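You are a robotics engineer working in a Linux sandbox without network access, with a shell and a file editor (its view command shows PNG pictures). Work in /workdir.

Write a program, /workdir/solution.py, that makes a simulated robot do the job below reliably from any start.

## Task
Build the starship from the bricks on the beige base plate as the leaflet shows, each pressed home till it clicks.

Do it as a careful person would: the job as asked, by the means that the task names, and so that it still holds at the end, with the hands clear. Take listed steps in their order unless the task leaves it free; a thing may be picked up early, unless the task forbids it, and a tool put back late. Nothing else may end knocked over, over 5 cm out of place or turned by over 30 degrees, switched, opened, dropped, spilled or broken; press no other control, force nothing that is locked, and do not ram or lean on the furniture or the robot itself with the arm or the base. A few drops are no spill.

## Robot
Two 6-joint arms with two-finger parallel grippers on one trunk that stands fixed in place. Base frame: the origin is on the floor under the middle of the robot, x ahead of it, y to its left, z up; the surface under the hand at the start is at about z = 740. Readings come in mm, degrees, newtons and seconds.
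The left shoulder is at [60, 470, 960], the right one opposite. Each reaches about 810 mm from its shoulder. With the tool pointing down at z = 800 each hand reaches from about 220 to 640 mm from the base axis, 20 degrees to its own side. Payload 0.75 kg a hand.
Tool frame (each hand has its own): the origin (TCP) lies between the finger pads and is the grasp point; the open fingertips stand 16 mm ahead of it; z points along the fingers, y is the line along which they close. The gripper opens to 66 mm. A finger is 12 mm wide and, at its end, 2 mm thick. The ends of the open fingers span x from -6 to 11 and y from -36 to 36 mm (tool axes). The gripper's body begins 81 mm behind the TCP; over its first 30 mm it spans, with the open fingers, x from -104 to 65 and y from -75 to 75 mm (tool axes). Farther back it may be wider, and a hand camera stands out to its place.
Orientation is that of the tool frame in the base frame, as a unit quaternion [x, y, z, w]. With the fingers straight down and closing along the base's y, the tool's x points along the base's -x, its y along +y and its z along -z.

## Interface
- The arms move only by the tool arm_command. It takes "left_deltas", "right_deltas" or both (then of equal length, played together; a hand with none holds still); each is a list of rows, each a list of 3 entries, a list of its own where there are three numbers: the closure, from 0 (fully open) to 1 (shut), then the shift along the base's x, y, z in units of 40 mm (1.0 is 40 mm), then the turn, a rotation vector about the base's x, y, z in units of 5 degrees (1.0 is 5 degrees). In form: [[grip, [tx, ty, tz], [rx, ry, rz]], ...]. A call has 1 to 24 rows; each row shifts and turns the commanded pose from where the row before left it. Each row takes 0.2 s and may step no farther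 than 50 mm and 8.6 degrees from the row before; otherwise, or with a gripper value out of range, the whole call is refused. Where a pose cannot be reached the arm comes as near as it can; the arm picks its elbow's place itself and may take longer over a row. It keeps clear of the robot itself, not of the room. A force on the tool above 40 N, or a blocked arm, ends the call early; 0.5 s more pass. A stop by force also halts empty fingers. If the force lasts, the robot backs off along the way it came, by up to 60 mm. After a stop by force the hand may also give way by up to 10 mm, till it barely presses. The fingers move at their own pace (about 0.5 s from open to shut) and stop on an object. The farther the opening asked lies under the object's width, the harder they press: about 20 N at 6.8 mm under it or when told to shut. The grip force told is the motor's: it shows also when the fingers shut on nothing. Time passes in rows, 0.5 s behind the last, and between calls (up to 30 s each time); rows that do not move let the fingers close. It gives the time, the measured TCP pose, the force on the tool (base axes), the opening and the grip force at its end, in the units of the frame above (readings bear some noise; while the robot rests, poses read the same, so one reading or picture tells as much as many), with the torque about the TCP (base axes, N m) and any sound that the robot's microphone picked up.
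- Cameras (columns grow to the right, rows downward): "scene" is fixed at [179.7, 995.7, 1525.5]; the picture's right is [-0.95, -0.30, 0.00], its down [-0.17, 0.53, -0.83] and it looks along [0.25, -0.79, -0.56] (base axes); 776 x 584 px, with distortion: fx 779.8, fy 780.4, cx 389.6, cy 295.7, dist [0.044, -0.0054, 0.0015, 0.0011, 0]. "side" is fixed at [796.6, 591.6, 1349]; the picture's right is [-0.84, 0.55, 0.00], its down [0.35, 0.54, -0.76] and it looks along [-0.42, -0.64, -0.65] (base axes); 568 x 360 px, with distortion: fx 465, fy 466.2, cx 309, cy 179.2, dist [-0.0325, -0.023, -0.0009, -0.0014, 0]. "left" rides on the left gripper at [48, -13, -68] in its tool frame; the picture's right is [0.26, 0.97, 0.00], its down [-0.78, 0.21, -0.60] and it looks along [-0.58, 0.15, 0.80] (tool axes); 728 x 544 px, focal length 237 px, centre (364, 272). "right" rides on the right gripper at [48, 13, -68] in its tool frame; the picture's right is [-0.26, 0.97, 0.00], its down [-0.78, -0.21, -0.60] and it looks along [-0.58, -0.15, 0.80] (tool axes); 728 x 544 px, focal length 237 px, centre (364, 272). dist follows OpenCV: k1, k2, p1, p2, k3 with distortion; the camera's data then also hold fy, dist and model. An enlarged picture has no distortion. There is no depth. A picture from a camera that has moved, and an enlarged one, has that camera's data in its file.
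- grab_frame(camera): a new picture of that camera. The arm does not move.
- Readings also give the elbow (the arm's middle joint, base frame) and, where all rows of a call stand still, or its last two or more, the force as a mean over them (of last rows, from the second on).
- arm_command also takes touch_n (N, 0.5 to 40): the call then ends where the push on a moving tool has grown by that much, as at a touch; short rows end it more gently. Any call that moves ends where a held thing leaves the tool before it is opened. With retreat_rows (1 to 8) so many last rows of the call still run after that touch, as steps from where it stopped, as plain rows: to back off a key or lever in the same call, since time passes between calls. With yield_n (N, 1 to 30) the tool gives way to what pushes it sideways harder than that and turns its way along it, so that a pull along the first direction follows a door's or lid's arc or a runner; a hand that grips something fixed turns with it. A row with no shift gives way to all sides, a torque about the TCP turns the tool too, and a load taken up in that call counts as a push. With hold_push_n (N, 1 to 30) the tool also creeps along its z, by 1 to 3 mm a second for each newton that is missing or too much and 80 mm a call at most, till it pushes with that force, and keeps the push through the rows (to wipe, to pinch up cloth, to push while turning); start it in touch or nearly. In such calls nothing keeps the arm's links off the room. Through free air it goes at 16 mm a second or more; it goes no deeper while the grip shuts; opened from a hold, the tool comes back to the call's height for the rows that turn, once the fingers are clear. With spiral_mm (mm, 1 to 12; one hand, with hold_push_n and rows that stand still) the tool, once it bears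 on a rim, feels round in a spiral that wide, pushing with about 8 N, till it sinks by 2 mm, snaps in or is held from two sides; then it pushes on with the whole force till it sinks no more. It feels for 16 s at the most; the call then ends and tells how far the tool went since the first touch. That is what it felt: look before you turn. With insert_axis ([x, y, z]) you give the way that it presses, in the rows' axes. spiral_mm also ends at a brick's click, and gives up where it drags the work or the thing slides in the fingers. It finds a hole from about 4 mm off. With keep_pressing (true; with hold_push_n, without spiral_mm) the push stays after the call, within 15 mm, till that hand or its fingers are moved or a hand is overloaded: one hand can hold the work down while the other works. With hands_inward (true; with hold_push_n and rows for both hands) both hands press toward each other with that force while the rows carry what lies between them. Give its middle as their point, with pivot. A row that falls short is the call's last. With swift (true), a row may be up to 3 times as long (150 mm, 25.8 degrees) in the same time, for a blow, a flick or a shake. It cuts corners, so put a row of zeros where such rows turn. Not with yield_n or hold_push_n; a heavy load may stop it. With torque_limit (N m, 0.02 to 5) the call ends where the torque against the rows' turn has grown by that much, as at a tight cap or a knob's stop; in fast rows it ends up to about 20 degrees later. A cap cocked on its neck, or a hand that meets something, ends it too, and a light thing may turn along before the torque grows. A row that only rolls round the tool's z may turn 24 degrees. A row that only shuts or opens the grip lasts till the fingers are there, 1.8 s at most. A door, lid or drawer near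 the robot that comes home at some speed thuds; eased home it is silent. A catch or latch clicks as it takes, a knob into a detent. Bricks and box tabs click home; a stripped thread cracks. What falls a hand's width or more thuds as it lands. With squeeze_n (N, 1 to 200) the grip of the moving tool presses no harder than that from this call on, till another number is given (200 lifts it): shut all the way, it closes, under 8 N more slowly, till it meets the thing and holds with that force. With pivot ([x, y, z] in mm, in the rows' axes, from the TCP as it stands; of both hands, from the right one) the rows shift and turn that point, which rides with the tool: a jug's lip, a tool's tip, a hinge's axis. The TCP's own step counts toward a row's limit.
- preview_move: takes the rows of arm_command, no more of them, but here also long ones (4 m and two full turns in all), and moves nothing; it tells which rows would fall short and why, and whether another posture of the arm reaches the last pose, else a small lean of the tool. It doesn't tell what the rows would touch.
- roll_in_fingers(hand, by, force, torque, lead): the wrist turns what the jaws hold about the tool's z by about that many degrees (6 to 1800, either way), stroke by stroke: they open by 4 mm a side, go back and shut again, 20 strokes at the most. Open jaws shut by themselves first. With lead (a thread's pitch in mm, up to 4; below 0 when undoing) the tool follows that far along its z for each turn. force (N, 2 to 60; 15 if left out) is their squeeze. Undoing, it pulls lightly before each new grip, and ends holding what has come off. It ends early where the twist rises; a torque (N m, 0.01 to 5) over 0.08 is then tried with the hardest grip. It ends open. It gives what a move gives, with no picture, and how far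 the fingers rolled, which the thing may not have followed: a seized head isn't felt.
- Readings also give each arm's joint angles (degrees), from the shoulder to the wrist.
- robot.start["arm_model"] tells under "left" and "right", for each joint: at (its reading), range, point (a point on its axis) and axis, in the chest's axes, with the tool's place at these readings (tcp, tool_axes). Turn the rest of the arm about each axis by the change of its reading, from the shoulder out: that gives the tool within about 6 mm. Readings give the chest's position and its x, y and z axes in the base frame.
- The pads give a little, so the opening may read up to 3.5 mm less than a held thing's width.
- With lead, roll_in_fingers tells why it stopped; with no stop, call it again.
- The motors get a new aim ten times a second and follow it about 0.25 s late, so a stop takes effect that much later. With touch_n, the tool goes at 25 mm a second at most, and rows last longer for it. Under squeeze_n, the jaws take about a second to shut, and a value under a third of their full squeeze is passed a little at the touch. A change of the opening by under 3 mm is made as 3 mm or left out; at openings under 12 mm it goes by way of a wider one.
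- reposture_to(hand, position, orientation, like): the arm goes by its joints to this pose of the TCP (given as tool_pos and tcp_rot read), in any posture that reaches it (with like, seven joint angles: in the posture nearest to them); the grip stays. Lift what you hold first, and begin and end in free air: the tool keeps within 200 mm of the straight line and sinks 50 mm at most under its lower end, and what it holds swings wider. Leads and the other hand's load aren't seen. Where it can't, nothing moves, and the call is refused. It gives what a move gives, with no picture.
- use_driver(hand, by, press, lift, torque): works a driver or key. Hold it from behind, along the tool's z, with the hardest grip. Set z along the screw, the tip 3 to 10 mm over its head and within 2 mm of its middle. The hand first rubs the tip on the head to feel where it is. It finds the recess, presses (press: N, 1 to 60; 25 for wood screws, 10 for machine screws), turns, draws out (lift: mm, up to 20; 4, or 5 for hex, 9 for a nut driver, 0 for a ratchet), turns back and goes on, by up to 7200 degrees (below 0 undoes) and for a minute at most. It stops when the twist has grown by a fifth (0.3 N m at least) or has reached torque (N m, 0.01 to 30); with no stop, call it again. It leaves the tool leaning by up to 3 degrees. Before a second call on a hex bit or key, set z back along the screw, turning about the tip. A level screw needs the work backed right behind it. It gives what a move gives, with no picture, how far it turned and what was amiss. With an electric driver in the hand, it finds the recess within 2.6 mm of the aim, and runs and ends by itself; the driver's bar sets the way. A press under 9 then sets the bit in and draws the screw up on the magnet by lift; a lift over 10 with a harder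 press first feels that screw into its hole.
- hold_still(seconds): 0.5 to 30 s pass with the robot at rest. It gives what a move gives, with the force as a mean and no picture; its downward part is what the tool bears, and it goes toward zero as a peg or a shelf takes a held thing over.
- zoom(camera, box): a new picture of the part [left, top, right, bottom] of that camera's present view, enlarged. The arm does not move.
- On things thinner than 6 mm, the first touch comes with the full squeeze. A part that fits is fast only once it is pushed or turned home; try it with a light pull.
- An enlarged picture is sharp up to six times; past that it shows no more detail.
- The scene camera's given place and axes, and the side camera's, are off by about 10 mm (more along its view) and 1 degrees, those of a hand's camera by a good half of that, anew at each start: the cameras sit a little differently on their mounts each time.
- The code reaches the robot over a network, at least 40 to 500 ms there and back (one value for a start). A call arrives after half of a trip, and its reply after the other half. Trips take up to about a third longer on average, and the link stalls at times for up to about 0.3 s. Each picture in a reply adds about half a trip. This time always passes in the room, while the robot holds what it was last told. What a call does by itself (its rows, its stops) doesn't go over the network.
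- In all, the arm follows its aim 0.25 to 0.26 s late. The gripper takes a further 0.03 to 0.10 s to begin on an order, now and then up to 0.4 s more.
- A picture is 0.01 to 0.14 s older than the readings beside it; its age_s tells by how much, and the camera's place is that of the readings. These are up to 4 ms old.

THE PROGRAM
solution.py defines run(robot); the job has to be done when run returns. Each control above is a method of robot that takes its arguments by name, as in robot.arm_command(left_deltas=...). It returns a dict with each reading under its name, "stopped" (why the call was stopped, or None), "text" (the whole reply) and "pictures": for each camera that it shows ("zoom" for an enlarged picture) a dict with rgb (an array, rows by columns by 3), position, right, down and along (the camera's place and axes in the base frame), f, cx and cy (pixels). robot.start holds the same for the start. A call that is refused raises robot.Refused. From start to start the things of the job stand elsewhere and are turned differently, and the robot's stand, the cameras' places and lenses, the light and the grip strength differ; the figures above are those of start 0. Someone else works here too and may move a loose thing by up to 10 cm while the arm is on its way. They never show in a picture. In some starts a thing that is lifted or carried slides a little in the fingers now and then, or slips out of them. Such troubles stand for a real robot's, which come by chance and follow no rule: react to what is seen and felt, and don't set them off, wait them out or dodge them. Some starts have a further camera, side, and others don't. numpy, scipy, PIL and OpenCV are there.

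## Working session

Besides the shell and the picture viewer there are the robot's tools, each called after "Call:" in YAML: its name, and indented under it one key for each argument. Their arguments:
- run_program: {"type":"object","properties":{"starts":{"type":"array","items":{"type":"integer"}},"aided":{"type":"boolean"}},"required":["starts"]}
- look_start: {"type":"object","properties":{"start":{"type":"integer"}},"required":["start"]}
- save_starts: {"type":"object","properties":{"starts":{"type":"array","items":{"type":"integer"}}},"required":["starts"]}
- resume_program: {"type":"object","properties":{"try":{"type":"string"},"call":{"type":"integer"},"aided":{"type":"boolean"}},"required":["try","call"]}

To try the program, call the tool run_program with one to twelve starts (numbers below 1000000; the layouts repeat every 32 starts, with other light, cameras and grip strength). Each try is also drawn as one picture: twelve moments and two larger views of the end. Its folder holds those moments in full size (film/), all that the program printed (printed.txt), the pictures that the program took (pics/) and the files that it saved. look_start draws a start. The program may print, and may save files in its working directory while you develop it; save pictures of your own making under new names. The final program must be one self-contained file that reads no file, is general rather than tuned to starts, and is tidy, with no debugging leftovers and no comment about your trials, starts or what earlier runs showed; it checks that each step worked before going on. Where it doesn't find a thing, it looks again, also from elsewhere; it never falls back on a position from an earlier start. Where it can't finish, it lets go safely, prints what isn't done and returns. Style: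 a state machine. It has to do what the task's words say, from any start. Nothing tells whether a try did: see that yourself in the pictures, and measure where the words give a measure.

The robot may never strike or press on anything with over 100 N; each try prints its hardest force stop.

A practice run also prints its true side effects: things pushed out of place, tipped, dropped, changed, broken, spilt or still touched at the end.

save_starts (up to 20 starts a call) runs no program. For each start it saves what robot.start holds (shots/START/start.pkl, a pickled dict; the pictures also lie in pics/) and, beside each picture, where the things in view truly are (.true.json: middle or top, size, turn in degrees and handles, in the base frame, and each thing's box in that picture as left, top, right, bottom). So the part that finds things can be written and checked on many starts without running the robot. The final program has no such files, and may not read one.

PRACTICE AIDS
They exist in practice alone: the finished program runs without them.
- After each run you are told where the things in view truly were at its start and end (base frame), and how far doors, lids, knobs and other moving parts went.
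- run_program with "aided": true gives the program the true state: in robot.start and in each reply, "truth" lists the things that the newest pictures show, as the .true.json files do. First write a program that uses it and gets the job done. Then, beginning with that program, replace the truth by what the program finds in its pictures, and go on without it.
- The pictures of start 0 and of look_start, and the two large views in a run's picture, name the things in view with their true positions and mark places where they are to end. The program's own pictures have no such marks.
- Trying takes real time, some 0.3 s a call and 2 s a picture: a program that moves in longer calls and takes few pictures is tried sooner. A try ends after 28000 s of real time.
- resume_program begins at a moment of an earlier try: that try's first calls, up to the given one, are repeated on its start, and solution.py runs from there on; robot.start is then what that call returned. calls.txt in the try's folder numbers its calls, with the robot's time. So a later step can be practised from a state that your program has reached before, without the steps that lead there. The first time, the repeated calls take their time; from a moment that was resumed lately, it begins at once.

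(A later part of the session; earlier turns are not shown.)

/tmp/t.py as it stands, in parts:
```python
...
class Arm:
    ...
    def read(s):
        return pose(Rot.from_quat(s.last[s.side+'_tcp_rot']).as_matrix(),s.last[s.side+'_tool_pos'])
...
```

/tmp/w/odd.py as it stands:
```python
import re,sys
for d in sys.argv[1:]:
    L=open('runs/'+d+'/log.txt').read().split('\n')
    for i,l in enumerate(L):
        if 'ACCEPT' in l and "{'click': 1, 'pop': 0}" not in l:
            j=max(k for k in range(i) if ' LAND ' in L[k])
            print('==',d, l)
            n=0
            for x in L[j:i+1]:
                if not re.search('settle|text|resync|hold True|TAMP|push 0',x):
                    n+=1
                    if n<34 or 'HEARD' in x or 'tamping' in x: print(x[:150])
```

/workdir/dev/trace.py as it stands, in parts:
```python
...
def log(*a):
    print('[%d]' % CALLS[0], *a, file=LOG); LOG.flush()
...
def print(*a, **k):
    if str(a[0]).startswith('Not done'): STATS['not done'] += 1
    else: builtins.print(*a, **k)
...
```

View /tmp/v.png

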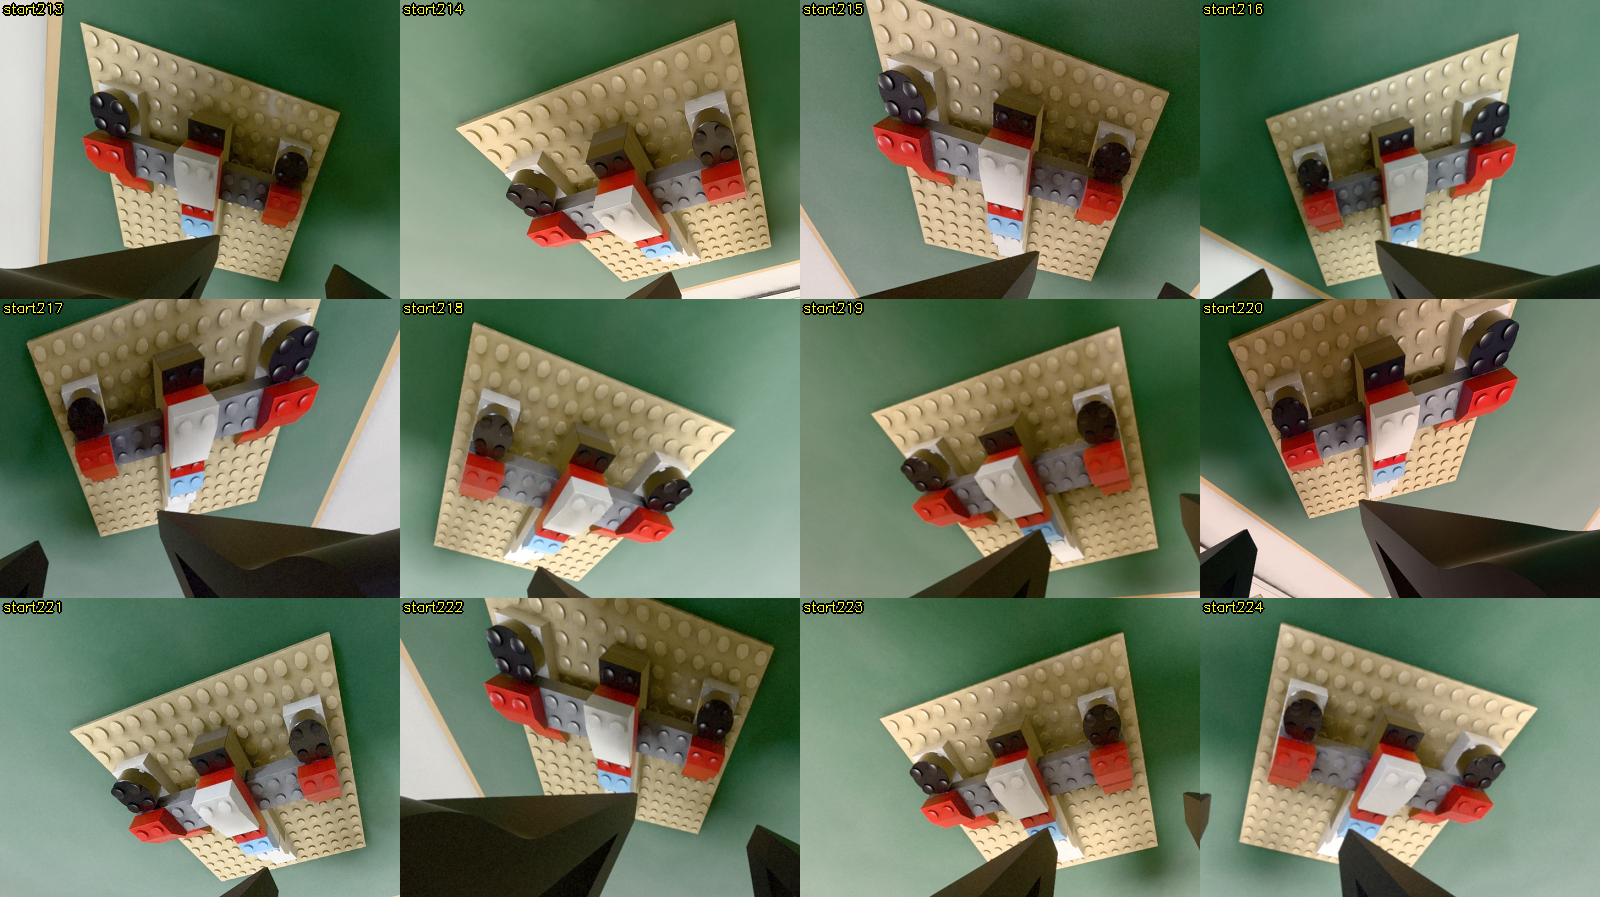

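```bash
cd /workdir; python3 /tmp/w/odd.py 042_start213 042_start214 042_start216 042_start221 042_start223
```

```text
== 042_start213 [976] ACCEPT t=1670 {'click': 0, 'pop': 0}
[929] LAND t=1599 
[933]    land     out [2.11 0.64] h 2.06 rot [ 9.4  6.6 -0.3]  b 0.88 pl 0.76 0.83 [ 0.3 -0.4 -0.1  0. ] Fz 12.4
[934]       slide meant [-1.2  0.3] got [-2.5  0.5 -0.4] joints [-14   1   6  12  45   8]
[936]    hook     out [-0.15 0.73] h 1.38 rot [9.  7.  0.1]  b 0.88 pl 0.77 0.84 [-0.3  0.4  0.3  0. ] Fz 2.0
[937]       slide meant [-0.9 -1.6] got [-0.1 -1.7 -0.7] joints [-25   5   0  16 -34 -16]
[939]    hook     out [-0.13 -0.02] h 0.95 rot [9.  6.8 0.1]  b 0.88 pl 0.76 0.83 [-0.1 -0.9 -0.2  0.1] Fz 3.9
[942]    level    out [-0.05 -0.06] h 1.13 rot [ 0.2 -0.5  0.2] mid h 1.11 mis 0.05 b 0.88 pl 0.73 0.81 [ 1.3 -2.1  0.2 -0.2] Fz 7.7
[943]    push 15 F [3.3, -3.4, 11.8]
[945]    press    out [-0.19 0.34] h 0.74 rot [-1.4 -1.  -0.5] mid h 0.53 mis 0.53 b 0.84 pl 0.72 0.80 [ 0.2  0.1 -0.1  0. ] Fz 11.8
[946]    push 21 F [2.7, -2.2, 19.2]
[948]    press    out [-0.41 0.78] h 0.98 rot [-3.  -0.  -1.2] mid h 0.72 mis 0.84 b 0.84 pl 0.72 0.80 [-0.   0.   0.1 -0. ] Fz 19.2
[949]    push 2 F [-0.3, -0.6, 0.3]
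[949] RELEASE t=1627 
[952]    verify   out [0.08 -0.21] h -0.08 rot [ 0.4 -0.2  0.2] mid h -0.06 mis 0.33 b 0.84 pl 0.74 0.84 [ 0.2 -0.3 -0.4  0. ] Fz -2.8
[952]    tamping 1/2 at [-2.7  0.   6.5] tilt 10 turn [-8.6 -2.5  0.2]
[956]    push 24 F [5.1, -2.8, 23.2]
[957]    wiggle F [4.8, -3.3, 22.9]
[958]    push 33 F [7.2, -5.8, 30.1]
[959]    wiggle F [1.5, -0.3, 35.7]
[963]    verify   out [-0.08 -0.30] h 0.27 rot [ 1.  -0.7  0.7] mid h 0.29 mis 0.42 b 0.84 pl 0.73 0.81 [ 0.2 -0.5  0.3 -0.6] Fz -0.4
[963]    tamping 2/2 at [-2.7  0.   6.5] tilt 10 turn [-9.3  0.4 -1.9]
[968]    push 33 F [4.0, -4.1, 29.3]
[969]    wiggle F [1.0, -1.8, 32.4]
[970]      STOPPED stopped in row 3 (left hand): the force on the tool passed its limit at 52 N (the readings are from after the 
[970]    push 46 F [-1.0, 0.2, 2.2]
[976]    verify   out [-0.52 0.08] h 1.33 rot [-0.  -0.2  0.3] mid h 1.31 mis 0.44 b 0.84 pl 0.73 0.81 [-0.1  0.   0.1 -0.2] Fz 0.9
[976] ACCEPT t=1670 {'click': 0, 'pop': 0}
== 042_start213 [1085] ACCEPT t=1844 {'click': 0, 'pop': 0}
[1039] LAND t=1775 
[1043]    land     out [0.73 1.78] h 0.31 rot [-8.8 -7.1  0.3]  b 0.87 pl 0.80 0.82 [-0.   0.1  0.4 -0.1] Fz 8.8
[1044]       slide meant [-1.6 -2.7] got [-1.6 -3.2 -0.2] joints [ 45   0   3 -10  11   5]
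[1046]    hook     out [0.01 -0.24] h 0.17 rot [-8.9 -7.   0.1]  b 0.87 pl 0.79 0.82 [-0.8 -1.2 -0.1 -0.3] Fz 3.9
[1049]    level    out [0.16 -0.10] h 0.37 rot [ 0.4 -0.2  0.3] mid h 0.35 mis 0.22 b 0.87 pl 0.75 0.77 [-1.2  0.5  0.1 -0.1] Fz 8.2
[1050]    push 15 F [2.7, -1.6, 13.0]
[1052]    press    out [0.26 -0.12] h 0.00 rot [0.4 1.3 0.2] mid h -0.15 mis 0.38 b 0.81 pl 0.74 0.77 [ 0.1 -0.   0.1  0. ] Fz 13.0
[1053]    push 21 F [2.8, -1.7, 17.0]
[1055]    press    out [0.31 -0.15] h -0.48 rot [ 0.4 -0.2  0.3] mid h -0.50 mis 0.53 b 0.83 pl 0.74 0.77 [-0.   0.2  0.  -0. ] Fz 17.0
[1056]    push 2 F [-0.5, -1.0, 1.2]
[1056] RELEASE t=1799 
[1059]    verify   out [0.01 -0.15] h 0.80 rot [-0.2  1.1  0.4] mid h 0.72 mis 0.16 b 0.83 pl 0.76 0.82 [-0.2 -0.3 -0.4  0. ] Fz -3.1
[1059]    tamping 1/2 at [-2.7 -0.   6.5] tilt -10 turn [-11.6  -3.    0.1]
[1064]    push 24 F [3.5, -2.3, 18.0]
[1065]    wiggle F [0.6, -0.5, 19.9]
[1066]    push 33 F [6.5, -3.1, 31.2]
[1067]    wiggle F [2.5, -2.2, 26.9]
[1071]    verify   out [0.62 -0.36] h -0.84 rot [-0.6  0.8  0.1] mid h -0.85 mis 0.24 b 0.83 pl 0.75 0.82 [ 1.5 -1.8  0.4 -0.3] Fz 0.0
[1071]    tamping 2/2 at [-2.7 -0.   6.5] tilt -10 turn [-11.8  -3.5  -0.1]
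[1077]    push 33 F [5.4, -3.1, 27.1]
[1078]    wiggle F [1.6, -2.5, 26.3]
[1079]      STOPPED stopped in row 3 (left hand): the force on the tool passed its limit at 40 N (the readings are from after the 
[1079]    push 46 F [0.8, -0.4, 6.0]
[1085]    verify   out [0.32 -0.24] h -0.45 rot [-0.3 -0.1 -0. ] mid h -0.42 mis 0.25 b 0.83 pl 0.76 0.82 [ 1.5 -0.8 -0.1 -0. ] Fz 1.2
[1085] ACCEPT t=1844 {'click': 0, 'pop': 0}
== 042_start214 [1159] ACCEPT t=1875 {'click': 0, 'pop': 0}
[1109] LAND t=1805 
[1113]    land     out [1.29 -0.09] h 0.78 rot [ 9.3 -7.2  0.1]  b 0.96 pl 0.80 0.82 [-0.7 -0.1 -0.4 -0.1] Fz 5.6
[1114]       slide meant [-2.2 -0.9] got [-2.6 -1.5  0.4] joints [-18  13 -18  10 -67  25]
[1116]    hook     out [-0.32 -0.10] h 0.74 rot [10.1 -7.4  0.2]  b 0.96 pl 0.80 0.83 [-1.  -1.4  0.4 -0.4] Fz 5.5
[1119]    level    out [-0.32 0.03] h 0.81 rot [ 0.5 -0.7 -0.1] mid h 0.91 mis 0.24 b 0.96 pl 0.82 0.84 [-1.6 -1.6 -0.4 -0. ] Fz 4.4
[1120]    push 15 F [3.7, 3.1, 13.7]
[1122]    press    out [-0.29 0.03] h 0.74 rot [ 0.6 -0.6 -0.2] mid h 0.84 mis 0.14 b 0.96 pl 0.81 0.83 [-0.2  0.  -0.1 -0. ] Fz 13.7
[1123]    push 21 F [4.2, 3.8, 18.4]
[1125]    press    out [-0.23 -0.02] h -0.27 rot [ 0.9 -0.2 -0.4] mid h -0.17 mis 0.92 b 0.96 pl 0.82 0.84 [ 0.3  0.4 -0.1 -0.1] Fz 18.4
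[1126]    push 2 F [-2.6, -4.0, 0.9]
[1126] RELEASE t=1827 
[1129]    verify   out [-0.40 -0.05] h -0.04 rot [ 0.8 -2.  -0. ] mid h 0.20 mis 0.18 b 0.96 pl 0.84 0.88 [0.6 0.  0.3 0.1] Fz -3.7
[1129]    tamping 1/2 at [-2.7  0.   6.5] tilt 25 turn [-1.4 -6.1 -0.5]
[1134]    push 24 F [3.2, 0.7, 25.1]
[1135]    wiggle F [5.2, 4.9, 26.5]
[1136]    push 33 F [3.7, 3.9, 36.4]
[1137]      STOPPED stopped in row 8 (right hand): the force on the tool passed its limit at 42 N (the readings are from after the
[1137]    wiggle F [-0.7, 0.0, 3.0]
[1143]    verify   out [-0.03 -0.31] h 0.08 rot [ 1.6 -0.4  1. ] mid h 0.26 mis 0.69 b 0.96 pl 0.83 0.86 [ 1.1  1.2  0.2 -0.4] Fz 0.6
[1143]    tamping 2/2 at [-2.7  0.   6.5] tilt 25 turn [-0.5 -5.8 -1.3]
[1151]    push 33 F [9.4, 10.8, 33.6]
[1152]    wiggle F [0.2, 0.9, 38.8]
[1153]      STOPPED stopped in row 2 (right hand): the force on the tool passed its limit at 54 N (the readings are from after the
[1153]    push 46 F [-0.2, 0.0, -0.1]
[1159]    verify   out [0.04 -0.20] h 0.17 rot [ 1.  -0.4  0.4] mid h 0.29 mis 0.58 b 0.96 pl 0.83 0.86 [ 2.1  2.1 -0.3 -0.6] Fz -1.1
[1159] ACCEPT t=1875 {'click': 0, 'pop': 0}
== 042_start216 [430] ACCEPT t=666 {'click': 0, 'pop': 0}
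[379] LAND t=600 
[383]    land     out [3.26 0.51] h 1.58 rot [-9.1  6.7 -0.1]  b 0.88 pl 0.77 0.79 [ 0.1 -0.1 -0.2 -0. ] Fz 2.1
[384]       slide meant [-2.4  0.4] got [-4.   0.3 -1.4] joints [  5 -19  66  -3  35   3]
[386]    hook     out [0.47 0.93] h 0.36 rot [-9.2  7.6 -0.3]  b 0.88 pl 0.77 0.79 [-1.1 -0.2 -0.2  0.2] Fz 8.9
[387]       slide meant [-1.4 -1.8] got [-1.8 -2.  -0.2] joints [-20 -21  46   6   4   7]
[389]    hook     out [0.34 -0.41] h 0.08 rot [-9.1  7.9 -0.8]  b 0.88 pl 0.77 0.79 [-1.6 -0.6  0.1  0.2] Fz 9.0
[392]    level    out [0.59 -0.15] h 0.14 rot [ 0.7 -0.9  0.1] mid h -0.00 mis 0.08 b 0.75 pl 0.76 0.81 [ 1.2  0.1  0.7 -0. ] Fz 2.0
[393]    push 15 F [3.1, 2.4, 16.2]
[395]    press    out [0.59 -0.10] h -0.49 rot [ 0.8 -1.   0. ] mid h -0.64 mis 0.54 b 0.75 pl 0.76 0.82 [-0.2 -0.3 -0.1 -0. ] Fz 16.2
[396]    push 21 F [3.4, 3.3, 20.6]
[398]    press    out [0.56 -0.11] h -0.52 rot [ 0.2 -0.4  0.1] mid h -0.57 mis 0.52 b 0.72 pl 0.76 0.82 [-0.1 -0.2  0.2 -0. ] Fz 20.6
[399]    push 2 F [1.8, 1.5, 1.2]
[399] RELEASE t=623 
[402]    verify   out [0.43 -0.02] h -0.66 rot [ 1.9 -0.1  0.3] mid h -0.83 mis 0.46 b 0.72 pl 0.77 0.86 [ 0.3  0.9 -0.   0.1] Fz -3.5
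[402]    tamping 1/2 at [-2.7  0.   6.5] tilt 10 turn [ 0.5 -1.5  0.3]
[408]    push 24 F [6.2, 6.4, 25.9]
[409]    wiggle F [4.8, 5.2, 27.0]
[410]    push 33 F [4.9, 5.6, 36.8]
[411]      STOPPED stopped in row 5 (right hand): the force on the tool passed its limit at 42 N (the readings are from after the
[411]    wiggle F [1.0, -0.2, 1.7]
[417]    verify   out [0.47 -0.03] h -0.80 rot [1.5 0.  0.3] mid h -0.92 mis 0.45 b 0.72 pl 0.77 0.85 [-0.6 -0.4  0.1  0.2] Fz -0.1
[417]    tamping 2/2 at [-2.7  0.   6.5] tilt 10 turn [ 0.7 -1.5  0.7]
[422]    push 33 F [2.0, 1.4, 33.9]
[423]    wiggle F [6.2, 5.9, 36.6]
[424]      STOPPED stopped in row 2 (right hand): the force on the tool passed its limit at 45 N (the readings are from after the
[424]    push 46 F [0.4, 0.0, 1.9]
[430]    verify   out [0.34 -0.04] h -0.62 rot [1.8 0.2 0.3] mid h -0.75 mis 0.45 b 0.72 pl 0.76 0.84 [-0.   0.2 -0.2  0.4] Fz -0.2
[430] ACCEPT t=666 {'click': 0, 'pop': 0}
== 042_start221 [439] ACCEPT t=680 {'click': 0, 'pop': 0}
[391] LAND t=624 
[395]    land     out [2.52 0.87] h 1.76 rot [ 9.1  6.9 -0.1]  b 0.90 pl 0.81 0.92 [ 0.  -0.2 -0.3  0. ] Fz 10.5
[396]       slide meant [-1.6  0. ] got [-2.7  1.7 -1. ] joints [ 1 -5 32  1 36 -5]
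[398]    hook     out [0.25 1.64] h 0.71 rot [8.7 7.3 0.1]  b 0.90 pl 0.82 0.92 [-0.4  0.9  0.1 -0.2] Fz 4.2
[399]       slide meant [-1.2 -2.5] got [-0.1 -2.1 -0.1] joints [ 25 -18  34 -12 -71   0]
[401]    hook     out [0.11 -0.12] h 0.60 rot [8.9 6.8 0.7]  b 0.90 pl 0.81 0.92 [ 0.  -0.3  0.  -0.3] Fz 6.8
[404]    level    out [0.23 -0.06] h 0.50 rot [ 0.5 -0.6  0.6] mid h 0.50 mis 0.11 b 0.90 pl 0.77 0.88 [ 0.2 -1.4 -0.2 -0.7] Fz 4.8
[405]    push 15 F [4.8, 5.3, 15.3]
[407]    press    out [0.22 -0.04] h -0.09 rot [ 0.6 -0.7  0.4] mid h -0.10 mis 0.44 b 0.90 pl 0.77 0.88 [ 0.1  0.6 -0.1 -0. ] Fz 15.3
[408]    push 21 F [5.3, 5.4, 19.7]
[410]    press    out [0.13 0.02] h -0.05 rot [ 0.4 -0.7  0.2] mid h -0.08 mis 0.49 b 0.78 pl 0.77 0.87 [-0.   0.1  0.1  0. ] Fz 19.7
[411]    push 2 F [2.0, 2.7, 1.4]
[411] RELEASE t=643 
[414]    verify   out [0.22 -0.06] h -0.19 rot [ 0.1 -0.5  0.2] mid h -0.22 mis 0.28 b 0.78 pl 0.80 0.91 [-0.3 -0.7 -0.3  0. ] Fz -2.5
[414]    tamping 1/2 at [-2.7  0.   6.5] tilt 10 turn [-1.  -9.1 -0.7]
[419]    push 24 F [5.6, 3.9, 21.1]
[420]    wiggle F [-1.6, -1.7, 21.9]
[421]    push 33 F [5.4, 5.5, 33.7]
[422]    wiggle F [4.7, 3.8, 36.3]
[426]    verify   out [0.13 -0.06] h -0.24 rot [-0.1  0.3  0.3] mid h -0.22 mis 0.33 b 0.78 pl 0.79 0.91 [-2.3  2.1  0.4 -0.3] Fz -0.9
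[426]    tamping 2/2 at [-2.7  0.   6.5] tilt 10 turn [-0.8 -9.4 -0.8]
[432]    push 33 F [6.8, 5.9, 37.4]
[433]      STOPPED stopped in row 7 (right hand): the force on the tool passed its limit at 41 N (the readings are from after the
[433]    wiggle F [-4.0, -5.4, 0.5]
[439]    verify   out [0.22 -0.09] h -0.29 rot [0.2 0.  0.2] mid h -0.27 mis 0.29 b 0.78 pl 0.78 0.88 [ 0.2 -0.9 -0.2 -0.3] Fz 1.0
[439] ACCEPT t=680 {'click': 0, 'pop': 0}
== 042_start223 [557] ACCEPT t=957 {'click': 0, 'pop': 0}
[500] LAND t=878 
[504]    land     out [3.54 1.00] h 2.25 rot [ 9.1  6.5 -0.1]  b 0.91 pl 0.77 0.84 [ 0.1 -0.1 -0.2  0. ] Fz 7.0
[505]       slide meant [-2.6 -0.1] got [-2.6  0.8 -1.3] joints [ 10   9   4 -12  49  -1]
[507]    hook     out [0.85 1.74] h 1.11 rot [8.6 7.  0.1]  b 0.91 pl 0.76 0.83 [ 0.1  0.  -0.1  0. ] Fz 4.6
[508]       slide meant [-1.8 -2.6] got [ 0.1 -1.7  0.1] joints [ 19   0  -2 -15 -27  -4]
[510]    hook     out [1.12 -0.02] h 1.13 rot [8.6 6.7 0.4]  b 0.91 pl 0.76 0.83 [-0.1  0.   0.1 -0.1] Fz 4.2
[511]       slide meant [-2.  -0.9] got [-1.5 -0.8  0.2] joints [ 22   1  -9 -22  29   4]
[513]    hook     out [1.46 -0.03] h 1.11 rot [8.3 6.7 0.5]  b 0.91 pl 0.77 0.84 [-1.8 -0.8  0.2  0.2] Fz 5.4
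[514]       slide meant [-2.4 -0.9] got [-1.9 -0.2 -0.3] joints [ 22   5 -10 -31  44  -8]
[516]    hook     out [-0.05 -0.04] h 0.94 rot [7.9 7.  0.8]  b 0.91 pl 0.76 0.84 [-0.4 -0.2 -0.1  0.2] Fz 4.1
[519]    level    out [-0.01 0.02] h 0.94 rot [ 0.2 -0.8  0.1] mid h 0.89 mis 0.08 b 0.91 pl 0.73 0.81 [ 2.1 -1.9  0.1 -0.2] Fz 6.9
[520]    push 15 F [4.6, 5.7, 13.6]
[522]    press    out [-0.08 0.04] h 0.30 rot [ 0.1 -0.9  0. ] mid h 0.23 mis 0.51 b 0.76 pl 0.74 0.82 [ 0.1  0.3 -0.2  0. ] Fz 13.6
[523]    push 21 F [-2.5, -3.0, 19.0]
[525]    press    out [0.22 0.06] h -0.14 rot [-0.1 -0.4 -0. ] mid h -0.19 mis 0.45 b 0.73 pl 0.75 0.82 [-0.6  0.5  0.   0. ] Fz 19.0
[526]    push 2 F [-4.9, -5.2, 0.7]
[526] RELEASE t=911 
[529]    verify   out [0.48 0.02] h -0.88 rot [-0.  -0.2  0.1] mid h -0.90 mis 0.25 b 0.73 pl 0.76 0.83 [-0.6  0.1  0.1 -0. ] Fz -2.8
[529]    tamping 1/2 at [-2.7  0.   6.5] tilt 10 turn [-0.1 -5.9 -0.5]
[535]    push 24 F [3.7, 4.1, 22.9]
[536]    wiggle F [1.8, 0.9, 22.1]
[537]    push 33 F [0.6, 0.8, 30.1]
[538]    wiggle F [4.5, 4.1, 36.7]
[542]    verify   out [0.29 0.03] h -0.72 rot [-0.   0.2 -0. ] mid h -0.71 mis 0.32 b 0.73 pl 0.74 0.81 [ 0.3 -0.6  0.1 -0.1] Fz 0.7
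[542]    tamping 2/2 at [-2.7  0.   6.5] tilt 10 turn [-0.8 -5.4 -0.8]
[549]    push 33 F [6.5, 5.8, 28.3]
[550]    wiggle F [-0.3, 0.0, 31.6]
[551]      STOPPED stopped in row 3 (right hand): the force on the tool passed its limit at 50 N (the readings are from after the
[551]    push 46 F [-3.5, -1.7, 5.8]
[556]      travel miss [ -0.7  -0.8 -10.3  -0.4   0.4   0. ] joints [46. 50. 56. -2. 69. 38.]
[557]    verify   out [0.29 -0.00] h -0.71 rot [0.1 0.  0. ] mid h -0.70 mis 0.29 b 0.73 pl 0.74 0.82 [-2.3  2.6 -0.1  0.1] Fz 1.1
[557] ACCEPT t=957 {'click': 0, 'pop': 0}
```

```bash
cd /workdir; python3 /tmp/w/odd.py 042_start215 042_start218 042_start224 042_start217 042_start219 | grep -v "slide meant\|  hook  \|  land  " | cut -c1-135
```

```text
== 042_start215 [700] ACCEPT t=1019 {'click': 1, 'pop': 1}
[545] LAND t=775 
[561]    level    out [0.57 0.13] h 0.95 rot [0.2 0.4 0.1] mid h 0.84 mis 0.33 b 0.88 pl 0.73 0.75 [ 0.4 -1.4 -0.3  0.3] Fz 5.3
[562]    push 15 F [4.8, -4.9, 12.1]
[564]    press    out [0.51 0.17] h 0.81 rot [0.3 0.1 0.1] mid h 0.79 mis 0.20 b 0.88 pl 0.73 0.75 [-0.1 -0.  -0.1  0.1] Fz 12.1
[565]    push 2 F [0.6, 0.6, -0.3]
[565] RELEASE t=800 
[568]    verify   out [0.16 -0.38] h 0.99 rot [ 1.2  0.2 -0.5] mid h 1.00 mis 0.23 b 0.88 pl 0.73 0.82 [-0.5  0.4  0.3  0.2] Fz -3.5
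[568]    tamping 1/4 at [-0.  -0.   6.5] tilt 14 turn [ 0.2 16.1 -0.3]
[573]    push 24 F [3.0, -4.2, 19.9]
[574]      HEARD pop
[574]    wiggle F [-0.7, 2.1, 19.0]
[575]      HEARD click
[575]    push 33 F [3.5, -1.7, 32.8]
[579]    verify   out [-0.20 -0.11] h 0.10 rot [-0.1 -0.1 -0.1] mid h 0.14 mis 0.95 b 0.88 pl 0.74 0.82 [-0.8  1.8 -0.3  0.3] Fz -1.0
[579]    tamping 2/10 at [-18.8  -0.    6.5] tilt 20 turn [ 0.3 11.1  0.1]
[583]    push 33 F [5.4, -3.1, 31.7]
[584]    wiggle F [-0.4, 1.6, 27.3]
[585]      STOPPED stopped in row 3 (left hand): the force on the tool passed its limit at 48 N (the readings are from after the 
[585]    push 46 F [1.3, -2.7, 0.7]
[591]    verify   out [-0.24 -0.12] h 0.16 rot [ 0.  -0.1 -0.1] mid h 0.19 mis 0.94 b 0.88 pl 0.74 0.83 [-1.2  0.7 -0.   0.2] Fz -2.3
[591]    tamping 3/10 at [18.8 -0.   6.5] tilt 14 turn [ 0.3 15.9  0.2]
[596]    push 33 F [6.9, -6.3, 31.1]
[597]    wiggle F [1.2, -0.1, 31.2]
[598]      STOPPED stopped in row 3 (left hand): the force on the tool passed its limit at 53 N (the readings are from after the 
[598]    push 46 F [2.3, -2.3, 2.8]
[604]    verify   out [-0.32 -0.14] h 0.20 rot [-0.  -0.2 -0. ] mid h 0.26 mis 0.97 b 0.88 pl 0.74 0.83 [0.7 0.2 0.3 0.1] Fz -0.8
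[604]    tamping 4/10 at [-0.  -0.   6.5] tilt 14 turn [ 0.2 16.   0.1]
[618]    tamping 5/10 at [-16.  -17.4  -3.1] tilt 45 turn [-10.1 -11.1 -89.3]
[632]    tamping 6/10 at [-16.   13.3  -3.1] tilt 20 turn [  9.6   9.3 -91. ]
[647]    tamping 7/10 at [ 24.  -17.4  -3.1] tilt -10 turn [ 32.7  33.  -86. ]
[658]    tamping 8/10 at [24.  24.  -3.1] tilt 10 turn [ 16.9  16.7 -89.1]
[672]    tamping 9/10 at [24.  14.6 -3.1] tilt 10 turn [ 16.9  16.8 -89.1]
[686]    tamping 10/10 at [24.  33.4 -3.1] tilt 14 turn [ 13.2  13.1 -89.6]
== 042_start218 [689] ACCEPT t=1006 {'click': 1, 'pop': 1}
[544] LAND t=792 
[557]    level    out [-0.07 -0.16] h 0.60 rot [-0.5 -1.   0.2] mid h 1.00 mis 0.13 b 0.71 pl 0.82 0.84 [ 0.8 -1.   0.3 -0. ] Fz 5.6
[558]    push 15 F [1.1, -1.8, 12.1]
[560]    press    out [-0.07 -0.16] h 0.59 rot [-0.5 -1.   0.2] mid h 1.00 mis 0.13 b 0.71 pl 0.81 0.85 [-0.  -0.1  0.  -0. ] Fz 12.1
[561]    push 21 F [-0.4, 1.1, 16.9]
[563]    press    out [-0.07 -0.21] h -0.06 rot [-0.8 -1.6  0.2] mid h 0.61 mis 0.30 b 0.73 pl 0.81 0.85 [-0.1 -0.  -0.2  0. ] Fz 16.9
[564]    push 2 F [-3.0, 3.0, -0.3]
[564] RELEASE t=810 
[567]    verify   out [-0.01 -0.13] h -0.04 rot [-0.5 -1.5 -0.1] mid h 0.56 mis 0.19 b 0.73 pl 0.82 0.87 [-0.3  0.4  0.3  0.1] Fz -3.3
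[567]    tamping 1/4 at [-0.  -0.   6.5] tilt 10 turn [-10.7  -0.1   0.4]
[573]    push 24 F [1.0, -1.6, 20.8]
[574]      HEARD pop, click
[574]    wiggle F [2.3, -2.5, 22.2]
[578]    verify   out [-0.12 -0.09] h 0.11 rot [-0.5 -0.4 -0.1] mid h 0.29 mis 0.37 b 0.73 pl 0.81 0.87 [-0.3 -0.1 -0.   0. ] Fz 0.4
[578]    tamping 2/10 at [-18.8   0.    6.5] tilt 10 turn [-8.3 -0.7  0.6]
[584]    push 33 F [3.6, -4.9, 28.7]
[585]    wiggle F [0.7, -1.0, 33.4]
[586]      STOPPED stopped in row 3 (left hand): the force on the tool passed its limit at 48 N (the readings are from after the 
[586]    push 46 F [-4.3, 4.2, 0.7]
[592]    verify   out [-0.06 -0.04] h 0.00 rot [-0.1 -0.3 -0.1] mid h 0.12 mis 0.35 b 0.73 pl 0.81 0.88 [-1.7  2.1 -0.1 -0.2] Fz 0.6
[592]    tamping 3/10 at [18.8  0.   6.5] tilt 10 turn [-8.2 -0.8  0.6]
[597]    push 33 F [5.7, -5.3, 32.5]
[598]    wiggle F [4.2, -3.6, 34.9]
[599]      STOPPED stopped in row 3 (left hand): the force on the tool passed its limit at 48 N (the readings are from after the 
[599]    push 46 F [0.6, -0.5, 4.9]
[604]      travel miss [-1.5 -0.2 -6.8  0.4  0.3  0.1] joints [ 43.  45.  65.   6.  71. -49.]
[605]    verify   out [-0.15 -0.01] h 0.19 rot [-0.  -0.4 -0.2] mid h 0.35 mis 0.36 b 0.73 pl 0.81 0.87 [-1.4  1.4  0.2 -0.1] Fz 0.3
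[605]    tamping 4/10 at [-0.  -0.   6.5] tilt 10 turn [-8.1 -0.5  0.6]
[618]    tamping 5/10 at [16.  17.4 -3.1] tilt -10 turn [10.  9. 90.]
[630]    tamping 6/10 at [ 16.  -13.3  -3.1] tilt 10 turn [-6.1 -7.1 90.4]
[644]    tamping 7/10 at [-24.   17.4  -3.1] tilt -10 turn [10.   8.5 90.1]
[655]    tamping 8/10 at [-24.  -24.   -3.1] tilt 10 turn [-6.1 -7.1 90.3]
[667]    tamping 9/10 at [-24.  -14.6  -3.1] tilt 10 turn [-6.2 -7.1 90.5]
[678]    tamping 10/10 at [-24.  -33.4  -3.1] tilt 10 turn [-6.3 -7.2 90.6]
== 042_start218 [1028] ACCEPT t=1472 {'click': 0, 'pop': 0}
[984] LAND t=1420 
[994]    level    out [0.02 -0.31] h 0.00 rot [-0.1  0.3 -0.1] mid h 0.04 mis 0.24 b 0.79 pl 0.75 0.77 [-1.  -0.8 -0.3  0. ] Fz 4.8
[995]    push 15 F [2.6, -3.0, 13.3]
[997]    press    out [0.05 -0.28] h -0.41 rot [-0.3  0.4 -0.1] mid h -0.36 mis 0.49 b 0.79 pl 0.75 0.76 [ 0.1 -0.2 -0.1 -0. ] Fz 13.3
[998]    push 21 F [2.1, -2.1, 20.0]
[1000]    press    out [0.09 -0.09] h -0.37 rot [ 0.4  0.  -0.1] mid h -0.40 mis 0.69 b 0.80 pl 0.75 0.77 [0.1 0.1 0.  0.1] Fz 20.0
[1001]    push 2 F [-0.2, 0.2, 0.5]
[1001] RELEASE t=1437 
[1004]    verify   out [-0.08 -0.44] h -0.74 rot [-0.6  0.6 -0.1] mid h -0.64 mis 0.26 b 0.80 pl 0.76 0.79 [-0.1 -0.1  0.  -0.1] Fz -3.
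[1004]    tamping 1/2 at [0.  0.  6.5] tilt -10 turn [-0.1 10.6  0.2]
[1009]    push 24 F [3.0, -3.9, 26.4]
[1010]    wiggle F [-0.8, 0.3, 24.2]
[1011]    push 33 F [4.1, -4.3, 37.5]
[1012]    wiggle F [-3.1, 1.1, 31.1]
[1016]    verify   out [0.00 -0.42] h -0.73 rot [ 0.3  0.7 -0.9] mid h -0.68 mis 0.34 b 0.80 pl 0.75 0.77 [-1.1 -0.5  0.   0. ] Fz -2.3
[1016]    tamping 2/2 at [0.  0.  6.5] tilt 10 turn [ 0.3 -9.1  0. ]
[1020]    push 33 F [6.2, -5.1, 36.4]
[1021]    wiggle F [3.0, -2.4, 29.8]
[1022]      STOPPED stopped in row 3 (left hand): the force on the tool passed its limit at 51 N (the readings are from after the 
[1022]    push 46 F [-2.8, 1.8, 0.5]
[1028]    verify   out [-0.07 -0.53] h -0.85 rot [-0.5  1.  -0.7] mid h -0.72 mis 0.29 b 0.80 pl 0.74 0.77 [0.4 0.2 0.  0.2] Fz 0.3
[1028] ACCEPT t=1472 {'click': 0, 'pop': 0}
== 042_start224 [683] ACCEPT t=1050 {'click': 1, 'pop': 1}
[534] LAND t=814 
[547]    level    out [-0.19 0.27] h 2.54 rot [-1.9 -2.1 -0.1] mid h 1.61 mis 0.65 b 0.65 pl 0.78 0.86 [-0.3  1.7 -0.2  0.6] Fz -1.2
[548]    wiggle F [2.9, -3.5, 0.0]
[550]    level    out [-0.21 0.24] h 2.40 rot [-2.2 -2.1 -0. ] mid h 1.46 mis 0.57 b 0.65 pl 0.78 0.86 [-0.4 -0.4  0.3  0.2] Fz 0.0
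[551]    wiggle F [3.6, -3.0, -0.8]
[553]    level    out [-0.26 0.23] h 2.09 rot [-2.2 -1.6 -0. ] mid h 1.33 mis 0.54 b 0.65 pl 0.79 0.85 [-0.3 -0.2  0.5  0.2] Fz -0.8
[554]    push 15 F [3.4, -2.6, 13.1]
[556]    press    out [-0.19 0.22] h 1.18 rot [-2.  -1.1 -0.1] mid h 0.60 mis 0.17 b 0.64 pl 0.78 0.86 [ 0.9 -1.8 -0.7  0. ] Fz 13.1
[557]    push 2 F [4.7, -3.8, 3.5]
[557] RELEASE t=840 
[560]    verify   out [0.34 0.06] h 2.16 rot [-1.7 -1.9 -0.1] mid h 1.32 mis 0.23 b 0.64 pl 0.73 0.74 [-0.2  0.  -0.1  0.1] Fz -3.4
[560]    tamping 1/4 at [-0.  -0.   6.5] tilt 10 turn [-4.3  4.2  0.3]
[564]    push 24 F [3.6, -3.9, 20.5]
[565]      HEARD pop
[565]    wiggle F [4.4, -4.0, 22.2]
[566]      HEARD click
[566]    push 33 F [3.5, -3.6, 31.9]
[570]    verify   out [0.17 -0.07] h 0.16 rot [ 1.7 -0.5 -0. ] mid h 0.13 mis 0.60 b 0.64 pl 0.74 0.77 [-0.9  2.8  0.1 -0.1] Fz -0.8
[570]    tamping 2/10 at [-18.8   0.    6.5] tilt 10 turn [-3.9  1.6 -0. ]
[574]    push 33 F [6.3, -6.5, 32.8]
[575]    wiggle F [0.8, -2.3, 32.6]
[576]      STOPPED stopped in row 2 (left hand): the force on the tool passed its limit at 50 N (the readings are from after the 
[576]    push 46 F [2.4, -0.6, 3.2]
[582]    verify   out [0.34 0.08] h 0.81 rot [ 0.4 -0.8 -0.3] mid h 0.55 mis 0.57 b 0.64 pl 0.74 0.77 [-0.  -0.9 -0.1  0.1] Fz -0.5
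[582]    tamping 3/10 at [18.8  0.   6.5] tilt 10 turn [-3.7  1.9  0.2]
[587]    push 33 F [-0.5, -0.9, 30.1]
[588]    wiggle F [1.2, -1.0, 33.9]
[589]      STOPPED stopped in row 2 (left hand): the force on the tool passed its limit at 49 N (the readings are from after the 
[595]    tamping 4/10 at [-0.  -0.   6.5] tilt 10 turn [-3.8  1.8  0.6]
[607]    tamping 5/10 at [16.  17.4 -3.1] tilt -10 turn [15.9  6.7 89.8]
[621]    tamping 6/10 at [ 16.  -13.3  -3.1] tilt 10 turn [-4.7 -1.8 90.4]
[635]    tamping 7/10 at [-24.   17.4  -3.1] tilt -10 turn [16.   6.4 90.9]
[648]    tamping 8/10 at [-24.  -24.   -3.1] tilt 10 turn [-4.6 -1.6 90.4]
[660]    tamping 9/10 at [-24.  -14.6  -3.1] tilt 10 turn [-4.8 -1.7 90.1]
[672]    tamping 10/10 at [-24.  -33.4  -3.1] tilt 10 turn [-4.8 -1.8 90.3]
== 042_start217 [1143] ACCEPT t=1895 {'click': 2, 'pop': 1}
[1110] LAND t=1846 
[1126]    level    out [-0.39 -0.01] h 0.79 rot [-0.4  0.1  0.5] mid h 0.84 mis 0.18 b 0.81 pl 0.80 0.82 [-0.3 -1.1 -0.1 -0.2] Fz 3.8
[1127]    push 15 F [3.6, -4.6, 12.4]
[1129]    press    out [-0.35 -0.02] h 0.38 rot [-0.6 -0.2  0.2] mid h 0.42 mis 0.29 b 0.81 pl 0.80 0.82 [ 0.3  0.1  0.  -0. ] Fz 12.4
[1130]      HEARD click
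[1130]    push 21 F [2.7, -4.5, 18.9]
[1131]      HEARD pop
[1131]    push 2 F [4.0, -5.1, 1.3]
[1131] RELEASE t=1877 
[1134]    verify   out [-0.07 -0.07] h 0.17 rot [-1.4  0.8  0.3] mid h 0.37 mis 0.36 b 0.81 pl 0.79 0.80 [ 1.2  1.1 -0.4 -0. ] Fz -4.4
[1134]    tamping 1/8 at [-2.7  0.   6.5] tilt 25 turn [-7.2  1.7 -0. ]
[1138]      HEARD click
[1139]    push 24 F [8.3, -9.2, 21.8]
[1143]    verify   out [-0.13 -0.12] h 0.01 rot [-1.3  1.1  0.5] mid h 0.22 mis 0.41 b 0.81 pl 0.79 0.80 [ 1.2  1.6 -0.1 -0. ] Fz 1.0
[1143] ACCEPT t=1895 {'click': 2, 'pop': 1}
== 042_start219 [679] ACCEPT t=1143 {'click': 2, 'pop': 1}
[638] LAND t=1084 
[651]    level    out [0.12 -0.11] h 1.17 rot [-0.2  0.4  0.3] mid h 1.11 mis 0.17 b 0.75 pl 0.71 0.79 [ 1.3 -2.   0.  -0.5] Fz 6.1
[652]    push 15 F [5.3, 5.4, 13.1]
[654]    press    out [0.10 -0.08] h 1.02 rot [-0.2  0.4  0.3] mid h 0.98 mis 0.08 b 0.75 pl 0.71 0.79 [-0.1  0.1  0.   0.1] Fz 13.1
[655]    push 21 F [7.7, 6.3, 19.8]
[657]    press    out [0.09 -0.09] h 0.81 rot [-0.4  0.4  0.3] mid h 0.79 mis 0.10 b 0.75 pl 0.71 0.79 [-0.  0. -0. -0.] Fz 19.8
[658]    push 2 F [-3.8, -3.5, 0.1]
[658] RELEASE t=1110 
[661]    verify   out [-2.15 -0.45] h 4.16 rot [ 0.2 -1.7 -0.3] mid h 4.41 mis 0.60 b 0.75 pl 0.71 0.80 [-0.   0.1  0.2 -0. ] Fz -3.5
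[661]    tamping 1/4 at [0.  0.  6.5] tilt 14 turn [ 0.6 -5.2 -0.1]
[665]    push 24 F [4.1, 3.2, 21.6]
[666]      HEARD click, pop
[666]    wiggle F [0.2, 0.6, 25.0]
[670]    verify   out [-0.89 -0.46] h 1.60 rot [-4.5 -0.9  0.2] mid h 2.12 mis 0.54 b 0.75 pl 0.72 0.81 [ 0.6 -0.6  0.1  0.1] Fz 1.4
[670]    tamping 2/10 at [-4.7  0.   6.5] tilt 14 turn [ 0.7 -4.8 -0. ]
[675]      HEARD click
[675]    push 33 F [-0.1, -0.7, 30.7]
[679]    verify   out [-2.32 -0.43] h 3.24 rot [ 0.5 -2.8 -0.5] mid h 3.63 mis 1.07 b 0.75 pl 0.71 0.81 [ 0.9 -0.8 -0.1 -0. ] Fz -0.8
[679] ACCEPT t=1143 {'click': 2, 'pop': 1}
```

```bash
cd /workdir; cat > /tmp/w/gap.py <<'EOF'
import glob,re,numpy as np
from collections import Counter
where=Counter()
for d in sorted(glob.glob('runs/039_start*')+glob.glob('runs/041_start*')+glob.glob('runs/042_start*')):
    C=[l.split() for l in open(d+'/calls.txt') if re.match(r'\d+ ',l)]
    T={int(c[0]):float(c[1]) for c in C}
    L=open(d+'/log.txt').read().split('\n')
    dz=[];dp=[];dw=[]
    for i,l in enumerate(L):
        m=re.match(r'\[(\d+)\] +push 21',l)
        if m:
            n=int(m.group(1)); dp.append(T[n]-T[n-1]); dz.append(T[n-1]-T[n-3])
        m=re.match(r'\[(\d+)\] +wiggle',l)
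        if m: n=int(m.group(1)); dw.append(T[n]-T[n-1])
        if 'HEARD click' in l:
            nxt=L[i+1].split(']',1)[1].split()
            same=L[i+1].split(']')[0]==l.split(']')[0]
            where[(nxt[0]+(' '+nxt[1] if nxt[0]=='push' else '')) if same else 'other']+=1
    t='\n'.join(L)
    print(d[5:],'push call %.1f s, two looks %.1f s, wiggle call %.1f'%(np.median(dp),np.median(dz),np.median(dw)),'noclick',t.count("{'click': 0, 'pop': 0}"),'pop+click',t.count("{'click': 1, 'pop': 1}"))
print(where.most_common())
EOF
python3 /tmp/w/gap.py
```

```text
039_start130 push call 1.2 s, two looks 0.4 s, wiggle call 2.1 noclick 0 pop+click 0
039_start133 push call 1.8 s, two looks 1.3 s, wiggle call 2.5 noclick 0 pop+click 0
039_start134 push call 1.3 s, two looks 0.7 s, wiggle call 2.2 noclick 0 pop+click 0
039_start135 push call 1.6 s, two looks 1.2 s, wiggle call 2.4 noclick 0 pop+click 0
039_start141 push call 1.6 s, two looks 1.0 s, wiggle call 2.3 noclick 1 pop+click 1
039_start142 push call 1.3 s, two looks 0.5 s, wiggle call 2.2 noclick 0 pop+click 0
039_start147 push call 1.8 s, two looks 1.4 s, wiggle call 2.6 noclick 0 pop+click 0
039_start152 push call 1.6 s, two looks 1.1 s, wiggle call 2.4 noclick 0 pop+click 0
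039_start158 push call 1.3 s, two looks 0.5 s, wiggle call 2.2 noclick 1 pop+click 0
039_start159 push call 1.5 s, two looks 0.7 s, wiggle call 2.3 noclick 0 pop+click 1
039_start176 push call 1.5 s, two looks 0.9 s, wiggle call 2.3 noclick 0 pop+click 0
039_start177 push call 1.4 s, two looks 0.7 s, wiggle call 2.3 noclick 0 pop+click 1
041_start192 push call 1.6 s, two looks 1.1 s, wiggle call 2.4 noclick 0 pop+click 1
041_start193 push call 1.4 s, two looks 0.6 s, wiggle call 2.2 noclick 0 pop+click 0
041_start195 push call 1.4 s, two looks 0.6 s, wiggle call 2.2 noclick 0 pop+click 0
041_start196 push call 1.5 s, two looks 0.9 s, wiggle call 2.3 noclick 0 pop+click 0
041_start200 push call 1.4 s, two looks 0.7 s, wiggle call 2.2 noclick 0 pop+click 0
041_start201 push call 1.3 s, two looks 0.5 s, wiggle call 2.2 noclick 1 pop+click 0
041_start202 push call 1.4 s, two looks 0.9 s, wiggle call 2.2 noclick 0 pop+click 0
041_start203 push call 1.5 s, two looks 1.0 s, wiggle call 2.3 noclick 0 pop+click 1
041_start204 push call 1.7 s, two looks 1.5 s, wiggle call 2.5 noclick 0 pop+click 0
041_start207 push call 1.5 s, two looks 1.0 s, wiggle call 2.4 noclick 0 pop+click 0
041_start210 push call 1.3 s, two looks 0.5 s, wiggle call 2.2 noclick 0 pop+click 0
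041_start212 push call 1.5 s, two looks 1.0 s, wiggle call 2.3 noclick 0 pop+click 0
042_start213 push call 1.7 s, two looks 1.2 s, wiggle call 2.4 noclick 2 pop+click 0
042_start214 push call 1.6 s, two looks 1.0 s, wiggle call 2.4 noclick 1 pop+click 0
042_start215 push call 1.3 s, two looks 0.5 s, wiggle call 2.2 noclick 0 pop+click 1
042_start216 push call 1.5 s, two looks 0.9 s, wiggle call 2.3 noclick 1 pop+click 0
042_start217 push call 1.6 s, two looks 1.2 s, wiggle call 2.4 noclick 0 pop+click 0
042_start218 push call 1.3 s, two looks 0.6 s, wiggle call 2.2 noclick 1 pop+click 1
042_start219 push call 1.6 s, two looks 1.2 s, wiggle call 2.4 noclick 0 pop+click 0
042_start220 push call 1.5 s, two looks 0.9 s, wiggle call 2.3 noclick 0 pop+click 0
042_start221 push call 1.3 s, two looks 0.5 s, wiggle call 2.2 noclick 1 pop+click 0
042_start222 push call 1.3 s, two looks 0.7 s, wiggle call 2.2 noclick 0 pop+click 0
042_start223 push call 1.5 s, two looks 1.0 s, wiggle call 2.4 noclick 1 pop+click 0
042_start224 push call 1.4 s, two looks 0.8 s, wiggle call 2.2 noclick 0 pop+click 1
[('wiggle', 242), ('push 21', 154), ('push 15', 110), ('push 24', 97), ('text', 38), ('push 33', 14), ('STOPPED', 9), ('other', 8), ('push 2', 5), ('DRAG', 1)]
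```

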